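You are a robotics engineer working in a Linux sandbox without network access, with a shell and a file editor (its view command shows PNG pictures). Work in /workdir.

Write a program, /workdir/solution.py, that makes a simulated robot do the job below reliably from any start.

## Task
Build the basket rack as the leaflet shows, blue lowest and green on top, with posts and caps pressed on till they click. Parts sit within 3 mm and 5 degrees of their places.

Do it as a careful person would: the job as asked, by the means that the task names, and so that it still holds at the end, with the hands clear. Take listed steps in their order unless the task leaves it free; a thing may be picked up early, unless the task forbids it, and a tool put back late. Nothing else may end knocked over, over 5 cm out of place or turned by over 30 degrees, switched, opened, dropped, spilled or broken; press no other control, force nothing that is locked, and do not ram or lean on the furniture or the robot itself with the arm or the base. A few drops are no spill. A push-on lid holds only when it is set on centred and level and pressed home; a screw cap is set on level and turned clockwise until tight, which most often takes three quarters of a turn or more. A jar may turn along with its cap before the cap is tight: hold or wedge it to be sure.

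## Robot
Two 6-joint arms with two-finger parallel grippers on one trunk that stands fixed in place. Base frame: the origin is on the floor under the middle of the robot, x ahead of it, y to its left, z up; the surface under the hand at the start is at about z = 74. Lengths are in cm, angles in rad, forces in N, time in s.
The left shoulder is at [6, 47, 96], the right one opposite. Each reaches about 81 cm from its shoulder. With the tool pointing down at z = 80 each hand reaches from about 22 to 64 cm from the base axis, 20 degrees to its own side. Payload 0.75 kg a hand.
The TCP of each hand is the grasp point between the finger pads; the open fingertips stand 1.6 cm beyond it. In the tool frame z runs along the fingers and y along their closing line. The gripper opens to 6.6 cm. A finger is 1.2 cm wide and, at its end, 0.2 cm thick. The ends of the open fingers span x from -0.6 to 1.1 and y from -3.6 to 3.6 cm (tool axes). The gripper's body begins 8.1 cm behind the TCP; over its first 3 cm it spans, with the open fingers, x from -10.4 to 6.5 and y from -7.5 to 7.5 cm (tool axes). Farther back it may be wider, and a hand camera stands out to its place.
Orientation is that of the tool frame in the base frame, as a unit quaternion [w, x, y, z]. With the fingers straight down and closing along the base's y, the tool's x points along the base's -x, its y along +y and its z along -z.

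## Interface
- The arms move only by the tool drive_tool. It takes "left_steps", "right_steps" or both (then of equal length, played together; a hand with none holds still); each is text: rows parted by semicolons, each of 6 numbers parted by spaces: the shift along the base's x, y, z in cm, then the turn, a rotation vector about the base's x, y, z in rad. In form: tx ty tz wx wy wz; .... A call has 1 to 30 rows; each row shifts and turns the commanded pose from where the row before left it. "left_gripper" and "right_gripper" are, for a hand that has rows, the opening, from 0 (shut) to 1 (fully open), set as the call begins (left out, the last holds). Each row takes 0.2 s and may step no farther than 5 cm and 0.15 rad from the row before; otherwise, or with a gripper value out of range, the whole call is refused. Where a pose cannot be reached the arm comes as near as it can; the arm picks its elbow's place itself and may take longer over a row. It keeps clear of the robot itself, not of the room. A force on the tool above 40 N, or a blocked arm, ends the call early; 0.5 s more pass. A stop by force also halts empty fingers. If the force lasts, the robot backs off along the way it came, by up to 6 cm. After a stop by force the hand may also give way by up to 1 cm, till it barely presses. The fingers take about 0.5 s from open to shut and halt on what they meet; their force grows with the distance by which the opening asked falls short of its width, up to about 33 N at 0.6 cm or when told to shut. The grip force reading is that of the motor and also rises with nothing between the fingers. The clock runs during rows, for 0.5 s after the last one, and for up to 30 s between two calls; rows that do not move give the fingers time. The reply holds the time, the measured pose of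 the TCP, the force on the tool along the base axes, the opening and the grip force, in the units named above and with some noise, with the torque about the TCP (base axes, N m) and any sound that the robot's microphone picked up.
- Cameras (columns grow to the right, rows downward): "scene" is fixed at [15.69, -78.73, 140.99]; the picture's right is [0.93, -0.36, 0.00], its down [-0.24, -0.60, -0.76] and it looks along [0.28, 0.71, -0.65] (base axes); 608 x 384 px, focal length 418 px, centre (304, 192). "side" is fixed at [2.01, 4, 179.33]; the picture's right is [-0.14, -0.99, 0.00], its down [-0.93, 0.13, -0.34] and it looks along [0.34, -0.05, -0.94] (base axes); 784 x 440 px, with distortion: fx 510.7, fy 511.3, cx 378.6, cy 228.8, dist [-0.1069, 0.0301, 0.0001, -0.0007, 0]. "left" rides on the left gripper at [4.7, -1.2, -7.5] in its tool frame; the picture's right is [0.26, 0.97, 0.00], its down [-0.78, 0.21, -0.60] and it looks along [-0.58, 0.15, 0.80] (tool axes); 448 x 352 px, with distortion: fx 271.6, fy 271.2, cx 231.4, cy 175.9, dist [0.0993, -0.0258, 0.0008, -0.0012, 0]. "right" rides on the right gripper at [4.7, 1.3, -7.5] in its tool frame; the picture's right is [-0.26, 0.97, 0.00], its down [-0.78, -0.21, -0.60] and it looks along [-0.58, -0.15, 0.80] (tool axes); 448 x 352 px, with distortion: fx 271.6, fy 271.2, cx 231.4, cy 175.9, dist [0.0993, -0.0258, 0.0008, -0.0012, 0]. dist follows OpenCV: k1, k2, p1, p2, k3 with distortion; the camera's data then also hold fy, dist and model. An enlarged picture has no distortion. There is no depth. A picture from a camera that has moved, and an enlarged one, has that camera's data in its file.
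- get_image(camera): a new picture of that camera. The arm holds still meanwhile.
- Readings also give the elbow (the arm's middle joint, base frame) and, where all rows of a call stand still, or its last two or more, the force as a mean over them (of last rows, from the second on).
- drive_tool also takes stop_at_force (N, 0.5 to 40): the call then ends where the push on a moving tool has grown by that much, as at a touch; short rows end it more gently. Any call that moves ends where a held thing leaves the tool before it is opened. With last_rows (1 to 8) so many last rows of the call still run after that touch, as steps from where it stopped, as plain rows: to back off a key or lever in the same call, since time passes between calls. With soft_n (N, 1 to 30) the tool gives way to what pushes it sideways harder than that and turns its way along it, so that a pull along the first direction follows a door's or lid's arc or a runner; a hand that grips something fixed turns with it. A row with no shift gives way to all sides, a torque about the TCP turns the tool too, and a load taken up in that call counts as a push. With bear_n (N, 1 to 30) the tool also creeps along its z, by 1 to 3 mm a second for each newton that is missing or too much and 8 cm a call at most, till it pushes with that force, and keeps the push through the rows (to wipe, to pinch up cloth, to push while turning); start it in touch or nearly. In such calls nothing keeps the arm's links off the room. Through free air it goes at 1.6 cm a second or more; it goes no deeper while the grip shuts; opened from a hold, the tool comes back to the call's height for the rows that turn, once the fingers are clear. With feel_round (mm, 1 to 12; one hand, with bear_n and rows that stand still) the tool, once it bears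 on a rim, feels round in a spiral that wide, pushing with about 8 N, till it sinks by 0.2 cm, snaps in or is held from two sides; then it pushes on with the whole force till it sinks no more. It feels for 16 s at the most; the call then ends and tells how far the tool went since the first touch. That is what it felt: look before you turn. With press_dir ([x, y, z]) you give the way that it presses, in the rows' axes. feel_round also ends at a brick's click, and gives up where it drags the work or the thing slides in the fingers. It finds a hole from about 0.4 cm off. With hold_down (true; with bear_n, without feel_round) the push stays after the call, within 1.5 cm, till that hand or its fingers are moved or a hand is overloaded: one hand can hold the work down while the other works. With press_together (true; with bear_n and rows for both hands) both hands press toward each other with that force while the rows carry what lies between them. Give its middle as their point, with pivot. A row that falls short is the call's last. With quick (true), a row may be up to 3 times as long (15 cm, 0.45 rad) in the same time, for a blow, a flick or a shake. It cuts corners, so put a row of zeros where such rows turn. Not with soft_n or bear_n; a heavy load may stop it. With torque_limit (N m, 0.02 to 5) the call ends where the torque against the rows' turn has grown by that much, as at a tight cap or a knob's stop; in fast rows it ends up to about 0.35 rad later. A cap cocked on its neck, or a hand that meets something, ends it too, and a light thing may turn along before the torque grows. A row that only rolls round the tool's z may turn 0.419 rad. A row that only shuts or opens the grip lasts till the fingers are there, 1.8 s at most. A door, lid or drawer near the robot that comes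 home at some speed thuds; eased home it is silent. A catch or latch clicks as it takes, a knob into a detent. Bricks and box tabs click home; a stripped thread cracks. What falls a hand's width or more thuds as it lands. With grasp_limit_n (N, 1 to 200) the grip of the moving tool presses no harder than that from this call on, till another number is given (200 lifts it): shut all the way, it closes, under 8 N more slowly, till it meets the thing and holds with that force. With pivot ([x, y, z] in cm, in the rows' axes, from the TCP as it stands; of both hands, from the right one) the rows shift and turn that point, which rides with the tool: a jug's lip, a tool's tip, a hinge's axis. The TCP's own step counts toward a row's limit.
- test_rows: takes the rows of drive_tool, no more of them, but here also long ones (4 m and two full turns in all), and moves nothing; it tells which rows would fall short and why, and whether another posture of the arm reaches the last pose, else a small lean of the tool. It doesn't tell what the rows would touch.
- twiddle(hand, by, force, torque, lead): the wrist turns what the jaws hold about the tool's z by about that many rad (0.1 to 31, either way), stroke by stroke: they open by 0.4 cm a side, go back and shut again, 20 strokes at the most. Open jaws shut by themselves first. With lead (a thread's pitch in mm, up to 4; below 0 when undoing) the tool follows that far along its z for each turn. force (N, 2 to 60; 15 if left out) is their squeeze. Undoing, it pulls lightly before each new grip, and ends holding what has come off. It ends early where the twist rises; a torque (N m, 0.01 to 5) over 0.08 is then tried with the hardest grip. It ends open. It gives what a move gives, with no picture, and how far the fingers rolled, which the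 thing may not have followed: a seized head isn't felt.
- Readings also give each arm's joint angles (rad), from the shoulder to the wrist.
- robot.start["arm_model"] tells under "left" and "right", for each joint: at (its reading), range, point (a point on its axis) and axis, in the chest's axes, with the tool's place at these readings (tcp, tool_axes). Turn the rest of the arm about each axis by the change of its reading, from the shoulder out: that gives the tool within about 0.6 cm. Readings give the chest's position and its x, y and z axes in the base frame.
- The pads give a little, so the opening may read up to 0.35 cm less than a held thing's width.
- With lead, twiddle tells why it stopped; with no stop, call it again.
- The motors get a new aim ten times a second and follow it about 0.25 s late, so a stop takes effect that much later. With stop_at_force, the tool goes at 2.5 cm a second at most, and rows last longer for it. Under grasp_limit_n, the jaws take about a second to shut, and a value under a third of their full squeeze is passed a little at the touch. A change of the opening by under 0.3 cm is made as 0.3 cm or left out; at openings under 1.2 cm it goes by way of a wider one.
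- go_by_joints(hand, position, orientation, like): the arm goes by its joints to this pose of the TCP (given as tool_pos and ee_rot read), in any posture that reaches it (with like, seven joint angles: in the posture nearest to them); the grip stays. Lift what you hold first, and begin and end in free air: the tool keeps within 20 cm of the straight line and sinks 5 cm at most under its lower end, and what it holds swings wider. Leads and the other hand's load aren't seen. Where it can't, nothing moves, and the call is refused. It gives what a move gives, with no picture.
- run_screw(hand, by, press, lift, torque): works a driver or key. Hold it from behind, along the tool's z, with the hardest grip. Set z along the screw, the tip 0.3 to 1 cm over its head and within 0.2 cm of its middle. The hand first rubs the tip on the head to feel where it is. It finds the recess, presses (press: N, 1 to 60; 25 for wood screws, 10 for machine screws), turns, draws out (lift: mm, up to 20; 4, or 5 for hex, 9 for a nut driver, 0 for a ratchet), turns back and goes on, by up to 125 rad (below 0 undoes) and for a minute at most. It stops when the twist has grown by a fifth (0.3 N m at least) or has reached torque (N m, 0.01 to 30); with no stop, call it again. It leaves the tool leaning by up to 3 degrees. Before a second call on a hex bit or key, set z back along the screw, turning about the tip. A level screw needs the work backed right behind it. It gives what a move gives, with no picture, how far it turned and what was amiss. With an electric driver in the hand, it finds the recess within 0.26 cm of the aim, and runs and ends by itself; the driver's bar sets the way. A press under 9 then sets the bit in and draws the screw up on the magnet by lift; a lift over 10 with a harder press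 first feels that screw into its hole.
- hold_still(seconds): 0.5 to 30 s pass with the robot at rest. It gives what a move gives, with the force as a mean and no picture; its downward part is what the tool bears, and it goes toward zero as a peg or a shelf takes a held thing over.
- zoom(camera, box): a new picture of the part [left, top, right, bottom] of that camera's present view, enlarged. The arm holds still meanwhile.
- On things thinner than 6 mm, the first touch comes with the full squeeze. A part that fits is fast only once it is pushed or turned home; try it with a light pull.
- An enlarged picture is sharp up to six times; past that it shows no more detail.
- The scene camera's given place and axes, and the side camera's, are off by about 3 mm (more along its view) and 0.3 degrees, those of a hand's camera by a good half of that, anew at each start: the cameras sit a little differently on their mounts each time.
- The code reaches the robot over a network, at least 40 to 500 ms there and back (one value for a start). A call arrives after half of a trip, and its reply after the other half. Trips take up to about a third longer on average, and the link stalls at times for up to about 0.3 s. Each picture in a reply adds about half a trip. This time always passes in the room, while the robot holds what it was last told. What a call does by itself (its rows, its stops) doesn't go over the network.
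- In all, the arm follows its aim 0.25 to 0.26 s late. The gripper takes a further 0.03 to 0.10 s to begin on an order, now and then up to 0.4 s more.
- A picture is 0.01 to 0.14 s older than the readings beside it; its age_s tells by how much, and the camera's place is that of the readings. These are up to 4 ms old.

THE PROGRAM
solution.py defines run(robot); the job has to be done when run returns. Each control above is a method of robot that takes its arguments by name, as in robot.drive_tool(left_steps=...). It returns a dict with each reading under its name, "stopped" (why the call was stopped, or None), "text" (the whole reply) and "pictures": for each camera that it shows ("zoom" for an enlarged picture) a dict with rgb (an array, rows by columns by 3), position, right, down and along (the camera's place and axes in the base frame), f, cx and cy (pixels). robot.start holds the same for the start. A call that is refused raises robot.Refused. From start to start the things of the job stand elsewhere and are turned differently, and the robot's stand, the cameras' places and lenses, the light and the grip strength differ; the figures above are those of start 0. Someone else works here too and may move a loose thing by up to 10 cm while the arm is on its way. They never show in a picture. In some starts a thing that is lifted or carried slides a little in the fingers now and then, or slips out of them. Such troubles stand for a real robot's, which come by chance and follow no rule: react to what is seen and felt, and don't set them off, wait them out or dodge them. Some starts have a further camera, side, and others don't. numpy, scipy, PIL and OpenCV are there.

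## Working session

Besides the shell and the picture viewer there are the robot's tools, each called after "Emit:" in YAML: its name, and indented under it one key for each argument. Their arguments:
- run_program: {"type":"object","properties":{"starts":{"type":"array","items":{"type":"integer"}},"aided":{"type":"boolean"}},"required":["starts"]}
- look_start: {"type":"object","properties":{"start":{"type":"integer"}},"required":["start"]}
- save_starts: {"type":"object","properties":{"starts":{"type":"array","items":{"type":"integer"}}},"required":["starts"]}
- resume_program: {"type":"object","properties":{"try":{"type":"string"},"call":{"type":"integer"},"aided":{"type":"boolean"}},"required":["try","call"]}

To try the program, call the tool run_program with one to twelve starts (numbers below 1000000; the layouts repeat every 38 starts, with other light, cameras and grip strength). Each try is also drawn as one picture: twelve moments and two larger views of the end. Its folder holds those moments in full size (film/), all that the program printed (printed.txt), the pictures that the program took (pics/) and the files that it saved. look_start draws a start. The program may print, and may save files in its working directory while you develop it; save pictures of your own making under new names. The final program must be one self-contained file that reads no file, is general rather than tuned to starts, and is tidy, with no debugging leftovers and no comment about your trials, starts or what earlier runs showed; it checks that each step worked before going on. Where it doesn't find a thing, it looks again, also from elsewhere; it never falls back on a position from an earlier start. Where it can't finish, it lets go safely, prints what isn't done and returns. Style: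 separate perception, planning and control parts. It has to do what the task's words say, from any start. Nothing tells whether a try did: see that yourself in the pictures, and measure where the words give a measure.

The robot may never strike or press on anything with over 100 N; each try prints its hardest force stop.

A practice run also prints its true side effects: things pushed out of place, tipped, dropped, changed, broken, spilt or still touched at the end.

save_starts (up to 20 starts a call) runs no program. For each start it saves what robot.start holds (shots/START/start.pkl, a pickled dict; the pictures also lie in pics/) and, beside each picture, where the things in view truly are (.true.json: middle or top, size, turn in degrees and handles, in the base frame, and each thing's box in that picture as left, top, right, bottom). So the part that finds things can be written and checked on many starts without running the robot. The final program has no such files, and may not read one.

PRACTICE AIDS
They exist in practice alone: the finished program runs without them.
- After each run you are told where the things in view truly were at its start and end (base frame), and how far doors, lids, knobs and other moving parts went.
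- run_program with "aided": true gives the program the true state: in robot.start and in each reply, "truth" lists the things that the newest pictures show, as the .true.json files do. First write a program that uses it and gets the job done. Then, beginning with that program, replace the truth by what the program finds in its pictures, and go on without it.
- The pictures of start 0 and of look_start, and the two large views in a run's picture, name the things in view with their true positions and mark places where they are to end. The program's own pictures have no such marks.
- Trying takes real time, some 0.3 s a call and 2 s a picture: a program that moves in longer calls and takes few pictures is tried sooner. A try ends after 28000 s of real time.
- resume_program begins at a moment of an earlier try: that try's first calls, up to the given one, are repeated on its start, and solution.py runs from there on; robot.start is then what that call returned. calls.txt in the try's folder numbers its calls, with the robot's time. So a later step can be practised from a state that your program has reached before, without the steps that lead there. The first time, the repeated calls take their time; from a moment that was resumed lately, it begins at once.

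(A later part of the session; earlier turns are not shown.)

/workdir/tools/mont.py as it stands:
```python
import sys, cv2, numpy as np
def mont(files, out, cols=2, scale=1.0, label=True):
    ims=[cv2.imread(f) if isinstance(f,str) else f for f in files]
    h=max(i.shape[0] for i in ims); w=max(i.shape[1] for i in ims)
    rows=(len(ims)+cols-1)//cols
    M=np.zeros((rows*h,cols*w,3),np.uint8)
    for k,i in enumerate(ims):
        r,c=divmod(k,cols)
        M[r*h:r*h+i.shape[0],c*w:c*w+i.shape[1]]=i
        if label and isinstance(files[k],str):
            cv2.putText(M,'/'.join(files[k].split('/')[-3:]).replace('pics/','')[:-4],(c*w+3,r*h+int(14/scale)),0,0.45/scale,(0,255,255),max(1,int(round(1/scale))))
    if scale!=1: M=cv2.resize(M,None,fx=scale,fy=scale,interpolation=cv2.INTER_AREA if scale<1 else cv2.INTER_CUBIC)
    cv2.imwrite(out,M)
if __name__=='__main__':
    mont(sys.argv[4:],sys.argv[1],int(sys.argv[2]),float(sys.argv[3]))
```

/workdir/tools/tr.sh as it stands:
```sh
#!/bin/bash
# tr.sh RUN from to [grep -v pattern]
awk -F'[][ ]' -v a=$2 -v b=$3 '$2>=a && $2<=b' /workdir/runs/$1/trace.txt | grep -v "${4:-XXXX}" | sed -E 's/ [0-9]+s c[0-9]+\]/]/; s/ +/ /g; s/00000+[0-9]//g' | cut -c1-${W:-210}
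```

```bash
cd /workdir; W=300 tools/tr.sh 019_start51 600 634 "views_of\|strays \[\]\|nudge"; W=300 tools/tr.sh 019_start51 670 700 "views_of\|strays \[\]\|nudge\|lower"; cat src/e0_room.py
```

```text
[602] grip 1.96
[603] set_down <4 0.0 p[ 43. -28. 76.] z[-0. 0. -1.] q[ 0.5 0.6 1.8 -0. 0.7 -0. ] o3.9>
[610] lower 0.04
[611] grip 3.96
[615] check_on post(43.7,-28.3,75.1)
[615] pick T[2.3 right w2.1 sk0.0 <post(43.7,-28.3,75.1) 0.7 p[ 43. -29. 76.] z[ 0.2 0.1 -1. ] q[ 0.5 0.5 2. 0. 0.4 -0.1] o3.9> -> <0 1.0 p[31. 8. 95.] z[ 0.8 0.6 -0.2] q[ 1.4 0.6 1.7 -1.9 0.8 -0.9] o3.9>]
[619] check_on post(43.6,-28.3,75.1)
[627] grip 1.92
[628] seat_held <0 1.0 p[31. 8. 95.] z[ 0.8 0.6 -0.2] q[ 1.4 0.6 1.7 -1.9 0.8 -0.9] o3.9> [-9.4 -6.4 16. ]
[634] fit_held [0.98 0.98] right:0.97/86 side:1.00/56 slid [ -0.2 0.1 -0.1 0.9 -12.9 3.7] rack [ 0.1 0.3 -0.3 -3.4]
[634] seated_tool err mm/mrad [-1.5 0. 27.9 -0.7 10.6 -2.3]
[670] check_on post(43.8,-28.5,75.1)
[670] take_stock
[671] watch True right [ 32.52 -10.74 107.3 ]
[676] watch True left [ 30.71 13.5 110.69]
[679] mount
[679] pick T[3.3 right w2.1 sk0.0 <post(43.8,-28.5,75.1) 0.7 p[ 43. -29. 76.] z[ 0.2 0.1 -1. ] q[ 0.5 0.5 2. 0. 0.4 -0.1] o3.9> -> <0 1.1 p[30. 7. 95.] z[ 0.8 0.6 -0.2] q[ 1.4 0.5 1.7 -2. 0.8 -0.8] o3.9>]
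[684] check_on post(43.8,-28.5,75.1)
[692] grip 1.96
[693] seat_held <0 1.1 p[30. 7. 95.] z[ 0.8 0.6 -0.2] q[ 1.4 0.5 1.7 -2. 0.8 -0.8] o3.9> [-9.4 -6.4 16. ]
[699] fit_held [0.98 0.99] right:0.96/84 side:1.00/56 slid [ 0.7 0. -0.5 -0.5 -1. -1.9] rack [-0.2 1. 0.4 -0.5]
[699] seated_tool err mm/mrad [-1.3 -2.8 24.7 1.2 -2.6 0.1]


# =============================================================================
# Planning: free space and paths
# =============================================================================

FOREARM_BODY = Shape(cones=[(0, 0, 0.0, 25.0, 3.0, 3.0)])
PARKED = np.array([0.0, -0.6, 1.6, 0.0, 1.8, 0.0])
LEAST_WRIST_BEND = 0.22
JOINT_MARGINS = np.array([0.1, 0.02, 0.06, 0.08, 0.06, 0.08])


def probes_of(shape, spacing, pad):
    """Points on a shape's edges and round sides, each with the room it needs."""
    points = [shape.creases(spacing)[0], shape.blocks.reshape(-1, 3)]
    for x, y, z0, z1, r0, _ in shape.cones:
        points += [(x, y, z) + r0 * np.array([turn_z(a)[:3, 0] for a in np.arange(8) * math.pi / 4])
                   for z in np.arange(z0 + spacing, z1, spacing)]
    points = np.vstack(points)
    return np.column_stack([points, np.full(len(points), pad)])


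def moved_probes(pose, probes):
    return np.column_stack([apply(pose, probes[:, :3]), probes[:, 3]])


@functools.lru_cache(None)
def hand_probes(opening):
    fingers = probes_of(finger_shape(opening), 0.7, 0.0)
    fingers[:, 3] = np.interp(fingers[:, 2], (-5, 1.6), (0.4, 0.1))
    faces = HAND.blocks[:, BLOCK_FACES]
    middles = faces.mean(2, keepdims=True)
    inner = np.concatenate([middles, (faces + middles) / 2], axis=2).reshape(-1, 3)
    return np.vstack([fingers, probes_of(HAND, 2.0, 0.5), np.column_stack([inner, np.full(len(inner), 0.5)])])


@functools.lru_cache(None)
def part_probes(kind):
    if kind != "basket":
        return probes_of(SHAPES[kind], 1.0, 0.0)
    floor = itertools.product(np.linspace(-7, 7, 7), np.linspace(-4.2, 4.2, 5), [0], [0])
    return np.vstack([probes_of(SHAPES[kind], 2.0, 0.0), *floor])


class Region:
    """The convex stretch of table under the parts and before the arms; other things may stand beyond it."""

    def __init__(self, bodies):
        points = np.vstack([apply(body.pose, body.shape.vertices)[:, :2] for body in bodies])
        points = np.vstack([points, *itertools.product((points[:, 0].min() + 6, 55), (-50, 50))])
        self.corners = cv2.convexHull(points.astype(np.float32))[:, 0].astype(float)
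        self.normals = unit(np.roll(self.corners, -1, axis=0) - self.corners)[:, ::-1] * (1, -1)
        self.offsets = (self.normals * self.corners).sum(1)

    def depth(self, points):
        """How far inside the region the points lie."""
        return (self.offsets - points[..., :2] @ self.normals.T).min(-1)

    def room_ahead(self, points):
        """How far points are from where the leaflet or the carton may stand."""
        far = self.normals[:, 0] > 0.3
        room = (self.offsets[far] + 2.5 - points[:, :2] @ self.normals[far].T).min(1)
        return np.maximum(room, 57 - points[:, 0]) + 0.25 * (points[:, 2] - TABLE)


class Room:
    """The space in which one arm can move among solids, given as shapes with poses."""

    def __init__(self, model, solids, region=None):
        self.model, self.region = model, region
        self.solids = [(shape, inverse(pose)) for shape, pose in solids]
        self.centres = np.array([apply(pose, shape.middle) for shape, pose in solids])
        self.radii = np.array([shape.radius for shape, _ in solids])
        self.base = model.base()
        self.to_chain = inverse(self.base)

    def posture(self, pose):
        """True joint angles that put the tool at a pose, or None."""
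        q = self.model.joints(self.to_chain @ pose)
        if q is None or q[4] < LEAST_WRIST_BEND or q[2] < 0.45 or (q > JOINT_HIGH).any():
            return None
        read = q - self.model.errors.value[:6]
        return q if (np.minimum(read - JOINT_LOW, JOINT_HIGH - read) > JOINT_MARGINS).all() else None

    def straight(self, start, end, step=2.5):
        """Postures along the straight way between two tool poses, or None."""
        way = difference(end, start)
        count = math.ceil(max(norm(way[:3]) / step, norm(way[3:]) / 0.2, 1))
        path = [self.posture(nudged(start, way * k / count)) for k in range(count + 1)]
        if any(q is None for q in path) or np.abs(np.diff(path, axis=0)).max() > 0.5:
            return None
        return path

    def gap(self, probes, enough=2.0):
        """The least room that placed probes have, as far as it is less than enough."""
        points, pads = probes[:, :3], probes[:, 3]
        gaps = [enough]
        reach = np.sqrt(((points[:, None] - self.centres) ** 2).sum(-1)) - self.radii - pads[:, None]
        for k in np.flatnonzero(reach.min(0) < enough):
            (shape, to_local), close = self.solids[k], reach[:, k] < enough
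            gaps.append((shape.distance(apply(to_local, points[close])) - pads[close]).min())
        return min(gaps)

    def clearance(self, q, opening, load=None, enough=2.0, floor=TABLE):
        """The least room round the arm in a posture; a load is given as probes in the tool frame."""
        links = [self.base @ link for link in self.model.links(q)]
        hand = hand_probes(round(opening, 1))
        hand = hand if load is None else np.vstack([hand, load])
        ahead = hand[:, 2] > -14.5
        hand = moved_probes(links[6], hand)
        spine = np.linspace(links[2][:3, 3], links[3][:3, 3], 9)
        probes = np.vstack([hand, np.column_stack([spine, np.full(9, 4.8)])])
        points, pads = probes[:, :3], probes[:, 3]
        room = np.minimum(np.minimum(points[:, 2] - floor, 68 - np.abs(points[:, 1])),
                          PLATFORM.distance(points))
        if self.region:
            room = np.minimum(room, self.region.room_ahead(points))
        own = [(shape.distance(apply(inverse(pose), hand[ahead, :3])) - hand[ahead, 3]).min() + spare
               for shape, pose, spare in ((FOREARM_BODY, links[2], 0), (PEDESTAL, links[0], 0))]
        if min(own) < 0:
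            return min(own)
        return min((room - pads).min(), self.gap(probes, enough))

    def passable(self, start, end, opening, load, wanted, margins):
        """Whether the joints can run straight between two postures that have the given room."""
        sweep = np.abs(end - start) @ (65, 65, 50, 22, 28, 13 if load is None else 16)
        done = 0.0
        while done < sweep:
            need = min(wanted, margins[0] + wanted * done / 15, margins[1] + wanted * (sweep - done) / 15)
            room = self.clearance(start + (end - start) * done / sweep, opening, load, 7.0)
            if room < need:
                return False
            done += max(1.5, 1.5 * room)
        return True

    def stopovers(self, q):
        """Postures higher up and farther back than one."""
        tool = self.base @ self.model.tool(q)
        back = unit((self.model.shoulder - tool[:3, 3]) * (1, 1, 0))
        postures = [self.posture(shifted(tool, rise * UP + retreat * back))
                    for rise, retreat in ((7, 0), (15, 3), (8, 12), (26, 8), (32, 20))]
        postures += [self.posture(shifted(tool, -9 * tool[:3, 2])), q - (0, 0.3, 0, 0, 0, 0),
                     q - (0, 0.65, 0, 0, 0, 0), np.r_[q[0], PARKED[1:3], q[3:]],
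                     np.r_[q[0], PARKED[1:5], q[5]]]
        return [posture for posture in postures if posture is not None]

    def route(self, start, end, opening, load=None, thorough=True):
        """A way between two postures, or None; if need be a narrower one through scattered stopovers."""
        nodes = [start, end, *self.stopovers(start), *self.stopovers(end), PARKED]
        way = self.quickest(nodes, opening, load, 1.2)
        if way or not thorough:
            return way
        scatter = np.random.default_rng(0).normal(size=(30, 6)) * (4, 4, 5, 0.25, 0.25, 0.5) + np.r_[12 * UP, 0, 0, 0]
        more = [self.posture(nudged(self.model.true_tool(q), step)) for q in (start, end) for step in scatter]
        return self.quickest(nodes + [q for q in more if q is not None], opening, load, 0.6)

    def quickest(self, nodes, opening, load, wanted):
        """The quickest way from the first posture to the second by way of the others, or None."""
        spans = np.abs(np.array(nodes)[:, None] - nodes) * (1.6, 1.6, 1.3, 1, 1, 1)
        costs = norm(spans, axis=-1) + 0.15

        @functools.lru_cache(None)
        def margin(k):
            room = self.clearance(nodes[k], opening, load)
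            return room - 0.15 if k < 2 else wanted if room > wanted else None

        queue, reached = [(costs[0, 1], 0.0, (0,))], set()
        while queue:
            _, cost, way = heapq.heappop(queue)
            here = way[-1]
            if here in reached or margin(here) is None or len(way) > 1 and not self.passable(
                    nodes[way[-2]], nodes[here], opening, load, wanted, (margin(way[-2]), margin(here))):
                continue
            if here == 1:
                return [nodes[k] for k in way[1:]]
            reached.add(here)
            for k in set(range(len(nodes))) - reached:
                heapq.heappush(queue, (cost + costs[here, k] + (k != 1) * costs[k, 1],
                                       cost + costs[here, k], (*way, k)))
        return None


def parking_posture(model, eyes):
    """A raised posture in which an arm hides little of the work from cameras at the given places."""
    spots = np.array([*itertools.product((28, 42, 56), np.arange(-45, 46, 15), [TABLE]),
                      *itertools.product((28, 36, 44), (-12, 0, 12), (80, 92, 104))], float)

    def cost(q):
        solids = [*arm_solids(model, q), (finger_shape(FULL_OPENING), model.tool(q))]
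        hidden = [np.any([shape.cast(apply(inverse(pose), eye), (spots - eye) @ pose[:3, :3])[0] < 1
                          for shape, pose in solids], 0) for eye in eyes]
        return np.sum(hidden) + norm(q - PARKED)
    return min((np.array([waist, lean, elbow, 0, bend, 0]) * model.signs for waist in (0, -0.35, -0.7)
                for lean, elbow, bend in ((-0.6, 1.6, 1.8), (-0.6, 2.3, 1.2), (-0.9, 2.2, 1.5))), key=cost)
```

```bash
cd /workdir; cat src/e1_grasp.py; grep -h "out of reach" runs/0*/trace.txt | cut -c1-200 | sed -E 's/^\[[^]]*\] *//' | sort | uniq -c | sort -rn | head -20; grep -l "out of reach" runs/0*/trace.txt
```

```text
# =============================================================================
# Planning: grasps and places
# =============================================================================

# The pose is the tool's in the part's frame. With a skew, the shutting fingers turn or tip the part by so much.
Grasp = collections.namedtuple("Grasp", "pose width cost skew tips", defaults=[0.0, False])
Transfer = collections.namedtuple("Transfer", "cost side grasp pick place")
FINGER_END = np.array([0.25, 0.0, 1.6])
STANDOFF = 6.0
SITE_MARGIN = 1.5


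def grasp_pose(end, closing, along):
    """The tool pose with the middle of the fingers' ends at a point."""
    return frame(end, np.column_stack([np.cross(closing, along), closing, along])) @ frame(-FINGER_END)


def round_grasps(height, slant, beyond, cost):
    """Across a post or cap, slanted from its axis, the fingers ending so far beyond that axis.

    The grasp with the camera underneath costs more, since it shows less of the seat.
    """
    along = np.array([math.sin(slant), 0, -math.cos(slant)])
    return [Grasp(grasp_pose(height * UP + beyond * along, sign * Y_AXIS, along), 2.1, cost + extra)
            for sign, extra in ((-1, 0), (1, 0.6 + 1.2 * slant))]


def wall_grasps(rim, normal, inward, lean, depth, cost, width=0.3):
    """Across a wall, reaching over a point of its rim and leaning along it."""
    along = rotation(lean * normal) @ inward
    end = rim + depth * inward + 0.6 * depth * (along / math.cos(lean) - inward)
    return [Grasp(grasp_pose(end, sign * normal, along), width, cost + 0.8 * lean ** 2) for sign in (-1, 1)]


@functools.lru_cache(None)
def grasps_of(kind):
    grasps, leans = [], np.radians([0, -15, 15, -30, 30, -42, 42, -54, 54])
    if kind == "post":
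        for slant in np.radians([38, 50, 62, 76, 90, 110, 126, 140]):
            for (height, cost), (below, extra) in itertools.product(
                    ((4.6, 0), (5.6, 0.4), (3.4, 0.5), (1.8, 2.0)), ((0.78, 0), (0.42, 2.0))):
                beyond = (below - 0.5 * abs(math.cos(slant))) / math.sin(slant)
                grasps += round_grasps(height, slant, beyond, cost + extra + 1.2 * abs(slant - 0.87)
                                       + 3 * max(slant - QUARTER, 0))
        grasps += round_grasps(6.0, 0.0, 1.0, 0.8) + round_grasps(5.6, 0.35, 1.0, 0.5)
    elif kind == "cap":
        for slant in np.radians([0, 14, 28, 38, 45, 52, 70, 90]):
            grasps += round_grasps(1.25, slant, 0.62, 0.5 * slant)
    elif kind == "basket":
        rims = [(np.array([s * 9.41, 0, 4.45]), X_AXIS, 0.2) for s in (-1, 1)]
        rims += [(np.array([x, s * 6.41, 4.45]), Y_AXIS, 0) for s in (-1, 1) for x in (-4.4, 4.4)]
        for (rim, normal, cost), lean in itertools.product(rims, leans):
            grasps += wall_grasps(rim, normal, -UP, lean, 3.0 * math.cos(lean), cost)
    elif kind == "divider":
        for (x, cost), lean in itertools.product(((0, 0), (-2.5, 0.8), (2.5, 0.8), (-4.8, 5), (4.8, 5)), leans):
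            grasps += wall_grasps(np.array([x, 0, 3.97]), Y_AXIS, -UP, lean, 2.6 * math.cos(lean), cost)
    else:
        rims = [(np.array([0, -2.4, 4.95]), Y_AXIS, 0)]
        rims += [(np.array([s * 2.66, -0.35, 4.95]), X_AXIS, 0.2) for s in (-1, 1)]
        for (rim, normal, cost), lean in itertools.product(rims, leans[:7]):
            grasps += wall_grasps(rim, normal, -UP, lean, 2.1 * math.cos(lean) ** 2, cost, 0.25)
        for lean in np.radians(np.arange(-60, 91, 15)):
            along = rotation(lean * X_AXIS) @ -UP
            grasps += [Grasp(grasp_pose((0, -0.35, 3.1) + 0.7 * along, sign * X_AXIS, along), 5.55,
                             0.3 + 0.2 * abs(lean)) for sign in (-1, 1)]
    return [grasp for grasp in grasps if fits_part(kind, grasp.pose, grasp.width + 0.7)]


@functools.lru_cache(None)
def far_grasps_of(kind):
    """Grasps for a part that lies across the arm's way at the end of its reach.

    They are skewed, or take a post by its peg, under which the fingers have room to lean.
    """
    grasps = [grasp._replace(skew=skew, cost=grasp.cost + 3 + 4 * abs(skew))
              for grasp in grasps_of(kind) if kind != "cap" and 0.4 < abs(grasp.pose[2, 2]) < 0.8
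              for skew in (-0.3, 0.3, -0.55, 0.55, -0.8, 0.8)]
    if kind == "divider":
        grasps += [grasp._replace(skew=skew, tips=True) for skew in (-0.7, -0.45, 0.45, 0.7)
                   for grasp in wall_grasps(3.97 * UP, Y_AXIS, -UP, 0, 1.8, 6 + 2 * abs(skew))]
    if kind == "post":
        grasps += [Grasp(turn_z(sign * lean) @ grasp.pose, 1.2, 6 + 6 * lean) for sign in (-1, 1)
                   for lean, beyond in ((0.2, 0.4), (0.3, 0.32), (0.37, 0.26))
                   for grasp in round_grasps(7.92, QUARTER, beyond, 0)]
    return grasps


def fits_part(kind, tool, opening):
    """Whether the open hand, placed in a part's frame, stays clear of that part."""
    probes = moved_probes(tool, hand_probes(round(opening, 1)))
    return (SHAPES[kind].distance(probes[:, :3]) - probes[:, 3]).min() > 0.05


def equivalents(kind, pose):
    """The poses in which a part looks the same as in this one."""
    if kind in ("post", "cap"):
        down = -pose[2, :3]
        if abs(down[2]) < 0.7:
            return [pose @ turn_z(heading(down) + spin) for spin in (0, -0.16, 0.16, -0.33, 0.33)]
        return [pose @ turn_z(spin) for spin in np.arange(24) * math.pi / 12]
    return [pose] if kind == "cup" else [pose, pose @ turn_z(math.pi)]


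def discomfort(q):
    """How poorly a posture suits fine work: a straight wrist or elbow, or joints near their ends."""
    excess = np.array([0.6 - q[4], q[4] - 1.8, 1.2 - q[2], abs(q[3]) - 2.0, abs(q[5]) - 2.4])
    return np.maximum(excess, 0) @ (3, 2, 2, 2, 3) + 0.12 * abs(q[3]) + 0.08 * abs(q[5])


class Stance:
    """The hand at a part in one pose, with the opening and the way by which it comes and goes."""

    def __init__(self, room, subject, kind, part_pose, grasp):
        self.room, self.subject, self.kind, self.grasp = room, subject, kind, grasp
        self.part_pose, self.tool = part_pose, part_pose @ grasp.pose
        if grasp.skew:
            pivot, axis = frame(apply(self.tool, FINGER_END - UP)), self.tool[:3, 0] if grasp.tips else UP
            self.tool = pivot @ frame(axes=rotation(grasp.skew * axis)) @ inverse(pivot) @ self.tool
        self.q = room.posture(self.tool) if self.tool[2, 2] < 0.1 else None
        self.cost = np.inf if self.q is None else discomfort(self.q)
        self.examined = False
        self.opening = self.way = self.lift = None

    def examine(self):
        """Adds what the surroundings cost."""
        if not self.examined:
            self.examined = True
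            self.cost += self.choose_opening()
            if self.cost < np.inf:
                hand = apply(self.tool, hand_probes(FULL_OPENING)[:, :3])
                self.cost += self.choose_ways() + 0.5 * max(4 - PLATFORM.distance(hand).min(), 0)

    def choose_opening(self):
        best = np.inf
        for spare, cost in ((0.7, 1.2), (1.2, 0.35), (1.8, 0)):
            opening = min(self.grasp.width + spare + 5 * abs(self.grasp.skew), FULL_OPENING)
            probes = moved_probes(self.tool, hand_probes(round(opening, 1)))
            if (probes[:, 2] - probes[:, 3]).min() < TABLE:
                break
            room = self.room.clearance(self.q, opening, enough=0.7, floor=0)
            if room < 0:
                break
            cost += 2 * (0.7 - room)
            if cost < best and fits_part(self.kind, inverse(self.part_pose) @ self.tool, opening):
                best, self.opening = cost, opening
        return best

    def is_free(self, offset, opening, load=None):
        path = self.room.straight(self.tool, shifted(self.tool, offset), 2.0)
        return path is not None and all(
            self.room.clearance(q, opening, enough=0.7, floor=0) > min(0.2 * k, 0.5)
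            and (load is None or self.room.gap(moved_probes(self.room.model.true_tool(q), load), 0) > -0.1)
            for k, q in enumerate(path[1:]))

    def choose_ways(self):
        closing, back = self.tool[:3, 1], -self.tool[:3, 2]
        up = unit(UP - closing * closing[2])
        inward = unit((self.room.model.shoulder - self.tool[:3, 3]) * (1, 1, 0))
        load = moved_probes(inverse(self.grasp.pose), part_probes(self.kind))
        ways = (STANDOFF * way for way in (unit(up + back), back, up))
        self.way = next((way for way in ways if self.is_free(way, self.opening)), None)
        if self.way is None:
            return np.inf
        lifts = (7 * UP, 6 * UP + 2 * inward)
        self.lift = next((lift for lift in lifts if self.is_free(lift, self.grasp.width, load)), None)
        return np.inf if self.lift is None else float(self.lift is not lifts[0])


def cheapest(stances, limit):
    """The stance that costs least, if less than the limit; examines no more than needed."""
    while stances:
        stance = min(stances, key=lambda item: item.cost)
        if stance.cost >= limit:
            break
        if stance.examined:
            return stance
        stance.examine()
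    return None


def plan_transfer(rooms, bodies, goals, limit, grasps=None):
    """The best way to take one of some like bodies to one of some poses, or None.

    rooms(side, body) gives an arm's room without that body.
    """
    kind, options, best = bodies[0].kind, [], None
    for side in SIDES:
        sources = [(room, body, pose) for body in bodies for room in [rooms(side, body)]
                   for pose in equivalents(kind, body.pose)]
        room = rooms(side, bodies[0] if len(bodies) == 1 else None)
        targets = [(room, k, pose) for k, goal in enumerate(goals) for pose in equivalents(kind, goal)]
        for grasp in grasps or grasps_of(kind):
            if grasp.cost >= limit:
                continue
            picks = [Stance(room, body, kind, pose, grasp) for room, body, pose in sources]
            options.append((grasp.cost + min(pick.cost for pick in picks), side, grasp, picks, targets))
    for bound, side, grasp, picks, targets in sorted(options, key=lambda option: option[0]):
        if bound >= limit:
            break
        pick = cheapest(picks, limit - grasp.cost)
        place = pick and cheapest([Stance(room, k, kind, pose, grasp._replace(skew=0))
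                                   for room, k, pose in targets], limit - grasp.cost - pick.cost)
        if place:
            limit = grasp.cost + pick.cost + place.cost
            best = Transfer(limit, side, grasp, pick, place)
    return best


def pick_cost(rooms, body, limit):
    """What it costs to pick up a body at best, up to a limit."""
    places = [(room, pose) for side in SIDES for room in [rooms(side, body)]
              for pose in equivalents(body.kind, body.pose)]
    for grasp in sorted(grasps_of(body.kind) + far_grasps_of(body.kind), key=lambda grasp: grasp.cost):
        if grasp.cost < limit:
            stances = [Stance(room, body, body.kind, pose, grasp) for room, pose in places]
            stance = cheapest(stances, limit - grasp.cost)
            limit = grasp.cost + stance.cost if stance else limit
    return limit


def footprint_gaps(pose, points):
    """How far points are from the footprint of a basket at a pose, seen from above."""
    return norm(np.maximum(np.abs(apply(inverse(pose), points)[..., :2]) - (10.5, 7.5), 0), axis=-1)


def footprint_gap(pose, body):
    return footprint_gaps(pose, apply(body.pose, part_probes(body.kind)[:, :3])).min()


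def choose_site(region, bodies, stuck=()):
    """A pose for the blue basket where both arms can build on it, with little to clear away.

    Bodies that are stuck can't be cleared away.
    """
    bodies = [body for body in bodies if body.colour != "blue"]
    effort = np.array([12.0 if body.kind == "basket" or body in stuck else 1.0 for body in bodies])
    margins = np.array([5.0 if body in stuck else SITE_MARGIN for body in bodies])

    def cost(site):
        x, y, turn = site
        pose = frame((x, y, TABLE)) @ turn_z(QUARTER + turn)
        gaps = np.array([footprint_gap(pose, body) for body in bodies])
        overhang = region.corners[:, 0].min() - apply(pose, SHAPES["basket"].corners)[:, 0].min()
        return (effort @ (gaps < margins) + 0.25 * (gaps < 5).sum() + 3 * max(overhang, 0)
                + ((x - 36) / 4) ** 2 + (y / 3.5) ** 2 + (turn / 0.35) ** 2)
    x, y, turn = min(itertools.product(np.arange(30, 44, 1.5), np.arange(-6, 6.1, 1.5),
                                       np.linspace(-0.36, 0.36, 5)), key=cost)
    return frame((x, y, TABLE)) @ turn_z(QUARTER + turn)


def free_spots(region, site, body, others, shoulders):
    """For the handiest places on the table, some way apart, the poses in which a body fits there."""
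    cell = 0.5
    taken = np.ones((np.ptp(WORK_AREA, axis=0) / cell).astype(int), np.uint8)
    for other in others:
        corners = (apply(other.pose, other.shape.vertices)[:, :2] - WORK_AREA[0]) / cell
        cv2.fillConvexPoly(taken, cv2.convexHull(np.round(corners[:, ::-1]).astype(np.int32)), 0)
    distances = cell * cv2.distanceTransform(taken, cv2.DIST_L2, 5)
    spots = np.array(list(itertools.product(np.arange(24, 58, 1.5), np.arange(-58, 54, 1.5), [TABLE])))
    reach = np.min([norm(spots[:, :2] - shoulder[:2], axis=1) for shoulder in shoulders], 0)
    remote = (0.06 * np.abs(reach - 42) + 0.02 * norm(spots - body.middle, axis=1)
              + 0.15 * np.maximum(32 - spots[:, 0], 0))
    rest, period = RESTS[body.kind][0]
    turns = [turn_z(yaw) @ rest for yaw in np.linspace(0, period, max(1, round(period / 0.52)), False)]
    costs = []
    for turn in turns:
        outline = np.unique(np.round(apply(turn, part_probes(body.kind)[:, :3]) * (1, 1, 0)), axis=0)
        points = spots[:, None] + outline
        cells = np.clip(np.round((points[..., :2] - WORK_AREA[0]) / cell).astype(int),
                        0, np.array(taken.shape) - 1)
        room = distances[cells[..., 0], cells[..., 1]].min(1)
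        aloof = footprint_gaps(site, points).min(1)
        fits = (room > 1.4) & (aloof > 3) & (region.depth(points).min(1) > 0)
        costs.append(np.where(fits, remote + 0.5 * np.maximum(4 - room, 0) + 0.2 * np.maximum(11 - aloof, 0),
                              np.inf))
    costs = np.array(costs)
    while costs.min() < np.inf:
        k = costs.min(0).argmin()
        yield [frame(spots[k]) @ turn for turn, cost in zip(turns, costs[:, k]) if cost < costs.min() + 1]
        costs[:, norm(spots - spots[k], axis=1) < 7] = np.inf


def vantage(room, start, target, distance, steepness):
    """A route to a posture from which the hand's camera sees a point about so steeply, or None."""
    to_tool = frame(axes=rotation((-0.25, 0, 0))) @ inverse(room.model.mount)
    options = []
    for azimuth, elevation in itertools.product(np.arange(12) * math.pi / 6, (0.35, 0.7, 1.05, 1.35)):
        sight = frame(target) @ turn_z(azimuth) @ turn_y(QUARTER + elevation) @ frame((0, 0, -distance))
        postures = [room.posture(sight @ turn_z(roll) @ to_tool) for roll in np.arange(8) * math.pi / 4]
        postures = [q for q in postures if q is not None]
        if postures:
            line = np.column_stack([np.linspace(sight[:3, 3], target, 12)[:8], np.zeros(8)])
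            value = 0.5 * room.gap(line, 5.0) - 2 * abs(math.sin(elevation) - steepness)
            options += [(0.35 * norm(q - start) + 0.3 * discomfort(q) - value, q) for q in postures]
    free = (q for _, q in sorted(options, key=lambda option: option[0])
            if room.clearance(q, FULL_OPENING, enough=4.0) > 3.5)
    routes = (room.route(start, q, FULL_OPENING, thorough=False) for q in itertools.islice(free, 4))
    return next(filter(None, routes), None)
      2 SETBACK in nudge the right arm was stopped: out of reach
      2 REPLY None ["right hand out of reach, approached as far as the arm can: row 1 (row 1: the arm would meet the robot's body; short by 0.5 cm and 0.017 rad)"]
      2 PRINT Setback: the right arm was stopped: out of reach
      1 SETBACK in seat_held the right arm was stopped: out of reach
      1 REPLY None ["right hand out of reach, approached as far as the arm can: row 1 (row 1: the arm would meet the robot's body; short by 1.3 cm and 0.035 rad)"]
      1 REPLY None ["right hand out of reach, approached as far as the arm can: row 1 (row 1: the arm would meet the robot's body; short by 1.1 cm and 0.017 rad)"]
      1 REPLY None ["right hand out of reach, approached as far as the arm can: row 1 (row 1: the arm would meet the robot's body; short by 0.6 cm and 0.017 rad)"]
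      1 REPLY None ["right hand out of reach, approached as far as the arm can: row 1 (row 1: the arm would meet the robot's body; short by 0.6 cm and 0.017 rad)", 'heard: snap']
      1 REPLY None ["right hand out of reach, approached as far as the arm can: row 1 (row 1: the arm would meet the robot's body; short by 0.5 cm and 0.017 rad)", 'heard: snap']
      1 REPLY None ["right hand out of reach, approached as far as the arm can: row 1 (row 1: the arm would meet the robot's body; short by 0.4 cm and 0.017 rad)"]
runs/017_start40/trace.txt
runs/019_start51/trace.txt
```

View /workdir/runs/019_start56/fit0171.jpg

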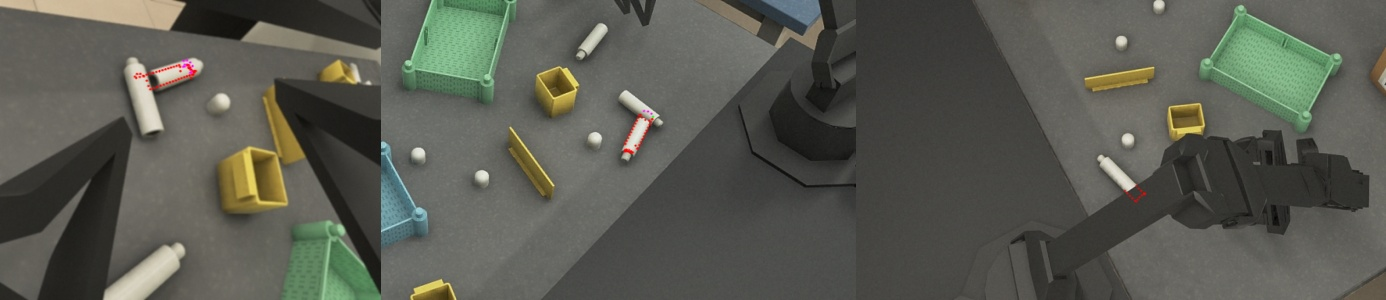

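```bash
cd /workdir; cat src/d1_detect.py; cat src/d2_survey.py; ls runs/019_start56/film runs/019_start56/pics | head -60 | tr '\n' ' '; cat tools/resurvey.py
```

```text
# =============================================================================
# Perception: finding parts
# =============================================================================

def lying_freely(body, spread=1.5):
    """A placement that lets a resting body slide and turn on its support."""
    return Placement.near(body.pose, (spread, spread, 0, 0, 0, 0.2 * spread), frame(body.middle))


def look_alikes(body):
    """Bodies in the same spot that a rough look could take for this one, itself first."""
    lying = body.pose[2, 2] < 0.7
    turns = [(body.middle, k * QUARTER) for k in ((0, 1, 2, 3) if body.kind == "cup" else (0, 2) if lying else (0,))]
    if lying and body.kind == "post":
        turns.append((apply(body.pose, POST_LENGTH / 2 * UP), math.pi))
    poses = [frame(pivot) @ turn_z(turn) @ frame(-pivot) @ body.pose for pivot, turn in turns]
    if lying and body.kind == "cap":
        poses.append(frame(body.middle - POST_RADIUS * UP))
    return [Body(body.kind, body.colour, pose) for pose in poses]


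def agreement(sightings):
    """Between -1 and 1: how closely the pictures bear out all the expected edges."""
    total = weight = 0.0
    for s in sightings:
        weights = np.where(s.outline, 1.0, 0.4)
        total += weights @ (2 * s.found * np.exp(-0.5 * (s.errors() / 1.3) ** 2) - 1)
        weight += weights.sum()
    return total / (weight + 5)


def consensus(views, body, scene):
    """The mean support for a body of the views that should show it; none from one view alone."""
    shares = [support([s], body)[0] for s in observe(views, [body], scene, 2) if s.outline.sum() >= 8]
    return np.mean(shares) if len(shares) > 1 else 0.0


def best_fitting(candidates, views, scene, reaches=(6, 3, 2)):
    """Fits each resting candidate to the views; gives the best one with its sightings."""
    fits = []
    for body in candidates:
        body.placement = lying_freely(body)
        sightings = adjust(views, [body], scene, reaches)
        fits.append((agreement(sightings) if sightings else -1, body, sightings))
    return max(fits, key=lambda fit: fit[0])[1:]


class Finder:
    """Searches a view for patches of the parts' colours that no known body accounts for."""

    def __init__(self, view, scene):
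        self.view, self.scene = view.frozen(), []
        self.masks = {colour: mask.astype(np.uint8) for colour, mask in colour_masks(view).items()}
        # What a pixel without the colour says against a part being there.
        self.against = np.where(view.rgb.max(-1) < 0.55 * table_level(view)[0], 0.2, 1).astype(np.float32)
        for body in scene:
            self.explain(body)

    def outline(self, shape, pose):
        pixels, _ = self.view.project(apply(pose, shape.vertices))
        return cv2.convexHull(np.clip(pixels, -1e4, 1e4).astype(np.float32))[:, 0]

    def explain(self, body):
        self.scene.append(body)
        if self.view.may_show(body):
            polygon = np.round(self.outline(body.shape, body.pose)).astype(np.int32)
            cv2.fillConvexPoly(self.masks[body.colour], polygon, 0)
            cv2.polylines(self.masks[body.colour], [polygon], True, 0, 4)
            cv2.fillConvexPoly(self.against, polygon, 0.4)

    def patches(self, colour, level):
        """The pixels of each patch that is about as large as some of the parts, largest first."""
        count, labels, stats, centres = cv2.connectedComponentsWithStats(self.masks[colour])
        least, most = {"white": (1.2, 70), "yellow": (5, 150)}.get(colour, (60, 600))
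        for k in 1 + np.argsort(-stats[1:, cv2.CC_STAT_AREA])[:30]:
            spot = self.view.on_level(centres[k], level + 1)
            area = stats[k, cv2.CC_STAT_AREA] * (self.view.project(spot)[1] / self.view.focal) ** 2
            if inside_work_area(spot) and least < area < most and stats[k, cv2.CC_STAT_AREA] > 25:
                yield np.argwhere(labels == k)[:, ::-1]

    def match(self, patch, colour, kind, rest, period, level):
        """The pose in which a resting part's outline best covers a patch, and two scores for it."""
        view, shape = self.view, SHAPES[kind]
        height = level + apply(rest, shape.middle)[2]
        spot = view.on_level(patch.mean(0), height)
        radius = 1.35 * shape.radius * view.focal / view.project(spot)[1]
        scale = min(1.0, 22 / radius)
        low = patch.min(0) - 1.3 * radius
        size = np.ceil((np.ptp(patch, axis=0) + 2.6 * radius) * scale).astype(int) + 3
        against = self.against * (0.5 if colour == "white" else 1)     # in shade, white is as grey as the table
        votes = cv2.warpAffine(np.where(self.masks[colour] > 0, np.float32(1), -against),
                               np.column_stack([scale * np.eye(2), -scale * low]),
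                               tuple(size.tolist()), borderValue=-0.1)
        half, best = math.ceil(radius * scale), (-np.inf, 0, None)
        for yaw in np.linspace(0, period, max(1, round(period / 0.2)), False):
            turned = turn_z(yaw) @ rest
            polygon = self.outline(shape, shifted(turned, (*spot[:2], level))) - patch.mean(0)
            stencil = np.zeros((2 * half + 1, 2 * half + 1), np.float32)
            cv2.fillConvexPoly(stencil, np.round(16 * (0.96 * scale * polygon + half)).astype(np.int32),
                               1, shift=4)
            _, score, _, corner = cv2.minMaxLoc(cv2.matchTemplate(votes, stencil, cv2.TM_CCORR))
            if score / scale ** 2 > best[0]:
                place = view.on_level(low + np.add(corner, half) / scale, height)
                best = score / scale ** 2, score / stencil.sum(), shifted(turned, (*place[:2], level))
        return best

    def identify(self, patch, colour, kinds, level, any_rest):
        """The part that a patch shows, or None."""
        matches = [(*self.match(patch, colour, kind, rest, period, level), kind)
                   for kind in kinds for rest, period in RESTS[kind][:None if any_rest else 1]]
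        least = max(match[0] for match in matches) * (0.4 if any_rest else 0.7)
        candidates = [body for score, share, pose, kind in matches if share > 0.3 and score > least
                      for body in look_alikes(Body(kind, colour, pose))]
        if candidates:
            reaches = (14, 7, 3, 2) if kinds == ["basket"] else (6, 3, 2)
            body, sightings = best_fitting(candidates, [self.view], self.scene, reaches)
            share, count = support(sightings, body)
            in_view = self.view.contains(self.outline(body.shape, body.pose)).mean()
            if share > 0.62 and count >= 8 and in_view > (0.5 if body.kind == "basket" else 0.9):
                return body
        return None

    def find(self, wanted, level=TABLE, any_rest=False):
        """New bodies of the wanted kinds and colours that rest on the level."""
        found = []
        for colour in dict.fromkeys(colour for _, colour in wanted):
            kinds = [kind for kind, other in wanted if other == colour]
            tried, searching = set(), True
            while searching:
                searching = False
                for patch in list(self.patches(colour, level)):
                    key = len(patch), *patch[0]
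                    if key in tried or self.masks[colour][patch[:, 1], patch[:, 0]].mean() < 0.9:
                        continue
                    tried.add(key)
                    body = self.identify(patch, colour, kinds, level, any_rest)
                    if body and not any(overlap(body, other) for other in self.scene):
                        self.explain(body)
                        found.append(body)
                        searching = True
        return found


def overlap(body, other):
    """Whether two bodies would lie well inside each other."""
    if norm(body.middle - other.middle) > body.shape.radius + other.shape.radius:
        return False
    for one, two in ((body, other), (other, body)):
        core = one.shape.middle + np.vstack([share * (one.shape.vertices - one.shape.middle)
                                             for share in (0.2, 0.6)])
        if (two.shape.distance(apply(inverse(two.pose) @ one.pose, core)) < -0.1).mean() > 0.03:
            return True
    return body.kind == other.kind and norm(body.middle - other.middle) < 1.5


class Survey:
    """Fits the parts on the table and the errors of arms and cameras to a growing set of views."""

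    def __init__(self):
        self.views, self.postponed, self.sightings = [], [], []
        self.placements = {}

    @property
    def bodies(self):
        return list(self.placements)

    def register(self, view):
        """The edges of the known bodies in a view whose pose is still rough, or None."""
        placement, pose = view.placement, view.placement.pose()
        shift, turn = placement.uncertainty()
        view.pose = pose
        if turn > 0.012:
            pose = nudged(pose, np.r_[0, 0, 0, best_aim(view, self.bodies, min(0.15, 3 * turn))])
        view.placement = Placement.near(pose, [shift + 0.1] * 3 + [turn + 0.003] * 3)
        for body in self.bodies:
            body.set_pose(body.pose)
        if turn > 0.004:
            adjust([view], self.bodies, reaches=(16, 9))
        for body in self.bodies:
            body.placement = lying_freely(body, 0.3)
        sightings = adjust([view], self.bodies, reaches=(7, 3))
        view.placement = placement
        good = [s for s in sightings if support([s], s.body)[0] > 0.5]
        return good if sum(s.outline.sum() for s in good) > 80 and len(good) > 1 or turn < 0.004 else None

    def add(self, view, trusted=False):
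        sightings = self.register(view) if self.bodies else None
        if sightings is None and not trusted:
            self.postponed.append(view)
            self.fit((2,))
            return
        self.views.append(view)
        self.sightings += sightings or []
        self.fit((100, 10, 2))
        self.search(view, KIT)

    def search(self, view, wanted):
        """Takes in the wanted parts that a view shows; what seemed a cap may be the end of a post."""
        doubt_caps = ("post", "white") in wanted
        known = [body for body in self.bodies if not (doubt_caps and body.kind == "cap")]
        found = [body for body in Finder(view, known).find(KIT if doubt_caps else wanted)
                 if body.kind != "cap" or not any(overlap(body, other) for other in self.bodies)]
        self.placements.update({body: lying_freely(body) for body in found})
        self.sightings += observe([view], found, known, 2)

    def fit(self, tolerances):
        for body, placement in self.placements.items():
            body.placement, body.pose = placement, placement.pose()
        solve(self.sightings, tolerances)
        for view in self.views:
            view.pose = view.placement.pose()

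    def review(self):
        """Goes over all views again, now that their places are known."""
        postponed, self.postponed = self.postponed, []
        for view in postponed:
            self.add(view)
        self.weed()
        for view in self.views[::-1]:
            count = len(self.bodies)
            self.search(view, missing_from(self.bodies))
            if len(self.bodies) > count:
                self.weed(self.bodies[count:])

    def weed(self, doubtful=None):
        """Settles which way round the doubtful parts lie, and drops what the views don't agree on."""
        views, ranking = [view.frozen() for view in self.views], {}
        for body in self.bodies:
            scene = [other for other in self.bodies if other is not body and not overlap(body, other)]
            if doubtful is None or body in doubtful:
                seen = sorted(observe(views, [body], scene, 6), key=lambda s: -s.found[s.outline].sum())
                body, _ = best_fitting(look_alikes(body), [s.view for s in seen[:4]], scene)
            share = consensus(views, body, scene)
            if share > 0.5:
                ranking[body] = share - 0.2 * (body.kind == "cap")
        self.placements = {}
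        for body in sorted(ranking, key=ranking.get, reverse=True):
            if ((body.kind, body.colour) in missing_from(self.bodies)
                    and not any(overlap(body, other) for other in self.bodies)):
                self.placements[body] = lying_freely(body)
        for reach in (4, 2):
            self.sightings = observe(self.views, self.bodies, (), reach)
            self.fit((reach, 0.5 * reach))


def missing_from(bodies):
    """The kinds and colours of which the kit has more than are among the bodies."""
    return [key for key, count in KIT.items()
            if sum((body.kind, body.colour) == key for body in bodies) < count]
runs/019_start56/film: 00_0s.png 01_54s.png 02_128s.png 03_184s.png 04_295s.png 05_451s.png 06_693s.png 07_904s.png 08_1120s.png 09_1312s.png 10_1622s.png 11_1819s.png  runs/019_start56/pics: 000_left.json 000_left.png 000_right.json 000_right.png 000_scene.json 000_scene.png 000_side.json 000_side.png 006_zoom.json 006_zoom.png 007_zoom.json 007_zoom.png 010_zoom.json 010_zoom.png 013_zoom.json 013_zoom.png 016_zoom.json 016_zoom.png 018_zoom.json 018_zoom.png 021_zoom.json 021_zoom.png 023_zoom.json 023_zoom.png 026_zoom.json 026_zoom.png 028_zoom.json 028_zoom.png 034_zoom.json 034_zoom.png 036_zoom.json 036_zoom.png 039_zoom.json 039_zoom.png 041_zoom.json 041_zoom.png 044_zoom.json 044_zoom.png 046_zoom.json 046_zoom.png 049_zoom.json 049_zoom.png 051_zoom.json 051_zoom.png 057_zoom.json # replays the survey of recorded runs.  usage: resurvey.py [-v] rundirs...
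exec(open('/workdir/tools/lib.py').read())
import json
from lay import truth
V='-v' in sys.argv
def pic(d,name):
    p=json.load(open(f'{d}/pics/{name}.json')); p['rgb']=cv2.imread(f'{d}/pics/{name}.png')[...,::-1].copy(); return p
def f(x): return '%s(%.0f,%.0f)'%(x.kind if x.kind!='basket' else x.colour,*x.middle[:2])
def setup(d):
    n=int(d.split('start')[1]); st=dict(pickle.load(open(f'{d}/state.pkl','rb'))['start']) if os.path.exists(f'{d}/state.pkl') else pickle.load(open(f'/workdir/shots/{n}/start.pkl','rb'))
    names=sorted((os.path.basename(x)[:-5] for x in glob.glob(f'{d}/pics/*zoom.json')),key=lambda x:int(x.split('_')[0]))
    class R:
        start=st
        def zoom(s,**k): return {'pictures':{'zoom':pic(d,names.pop(0))}}
    arms={h:Arm(R(),h) for h in SIDES}
    for a in arms.values(): a.read_q=PARKED.copy()
    return n,arms,Eyes(R(),arms)
def replay(d):
    n,arms,eyes=setup(d); S=Survey(); T=true_bodies(truth(n%38))
    def add(v,t=False):
        old=set(S.bodies); S.add(v,t)
        if V: print('   ',v.name,len(S.postponed),[f(b) for b in S.bodies if b not in old])
    for c in eyes.fixed: add(eyes.look(c),True)
    for h,a in arms.items():
        for q in SURVEY_POSTURES: a.read_q=q*a.model.signs; add(eyes.look(h))
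        a.read_q=PARKED.copy()
    pre=S.bodies; t0=time.time(); S.review(); t0=time.time()-t0
    near=lambda b,L: min([norm(b.middle-o.middle) for o in L if o.kind==b.kind]+[99])
    print(d[5:],'%.1fs'%t0,len(S.bodies),'turned',[f(b) for b in S.bodies for t in T if b.kind==t.kind and norm(b.middle-t.middle)<1 and b.kind in('post','cup') and (b.pose[:3,:3]*t.pose[:3,:3]).sum(0)[2 if b.kind=='post' else 0]<.98],'postponed',len(S.postponed),'dropped',[f(b) for b in pre if near(b,S.bodies)>1],'not found',[f(b) for b in T if near(b,S.bodies)>1],missing_from(S.bodies),'maxerr %.2f'%max(near(b,S.bodies) for b in T if near(b,S.bodies)<1))
    return S,T
if __name__=='__main__':
    for d in sys.argv[1:]:
        if d!='-v': replay(d)
```

```bash
cd /workdir; python tools/mont.py tmp/a.png 2 1 runs/019_start56/film/00_* runs/019_start56/film/01_*
```

```text
(no output)
```

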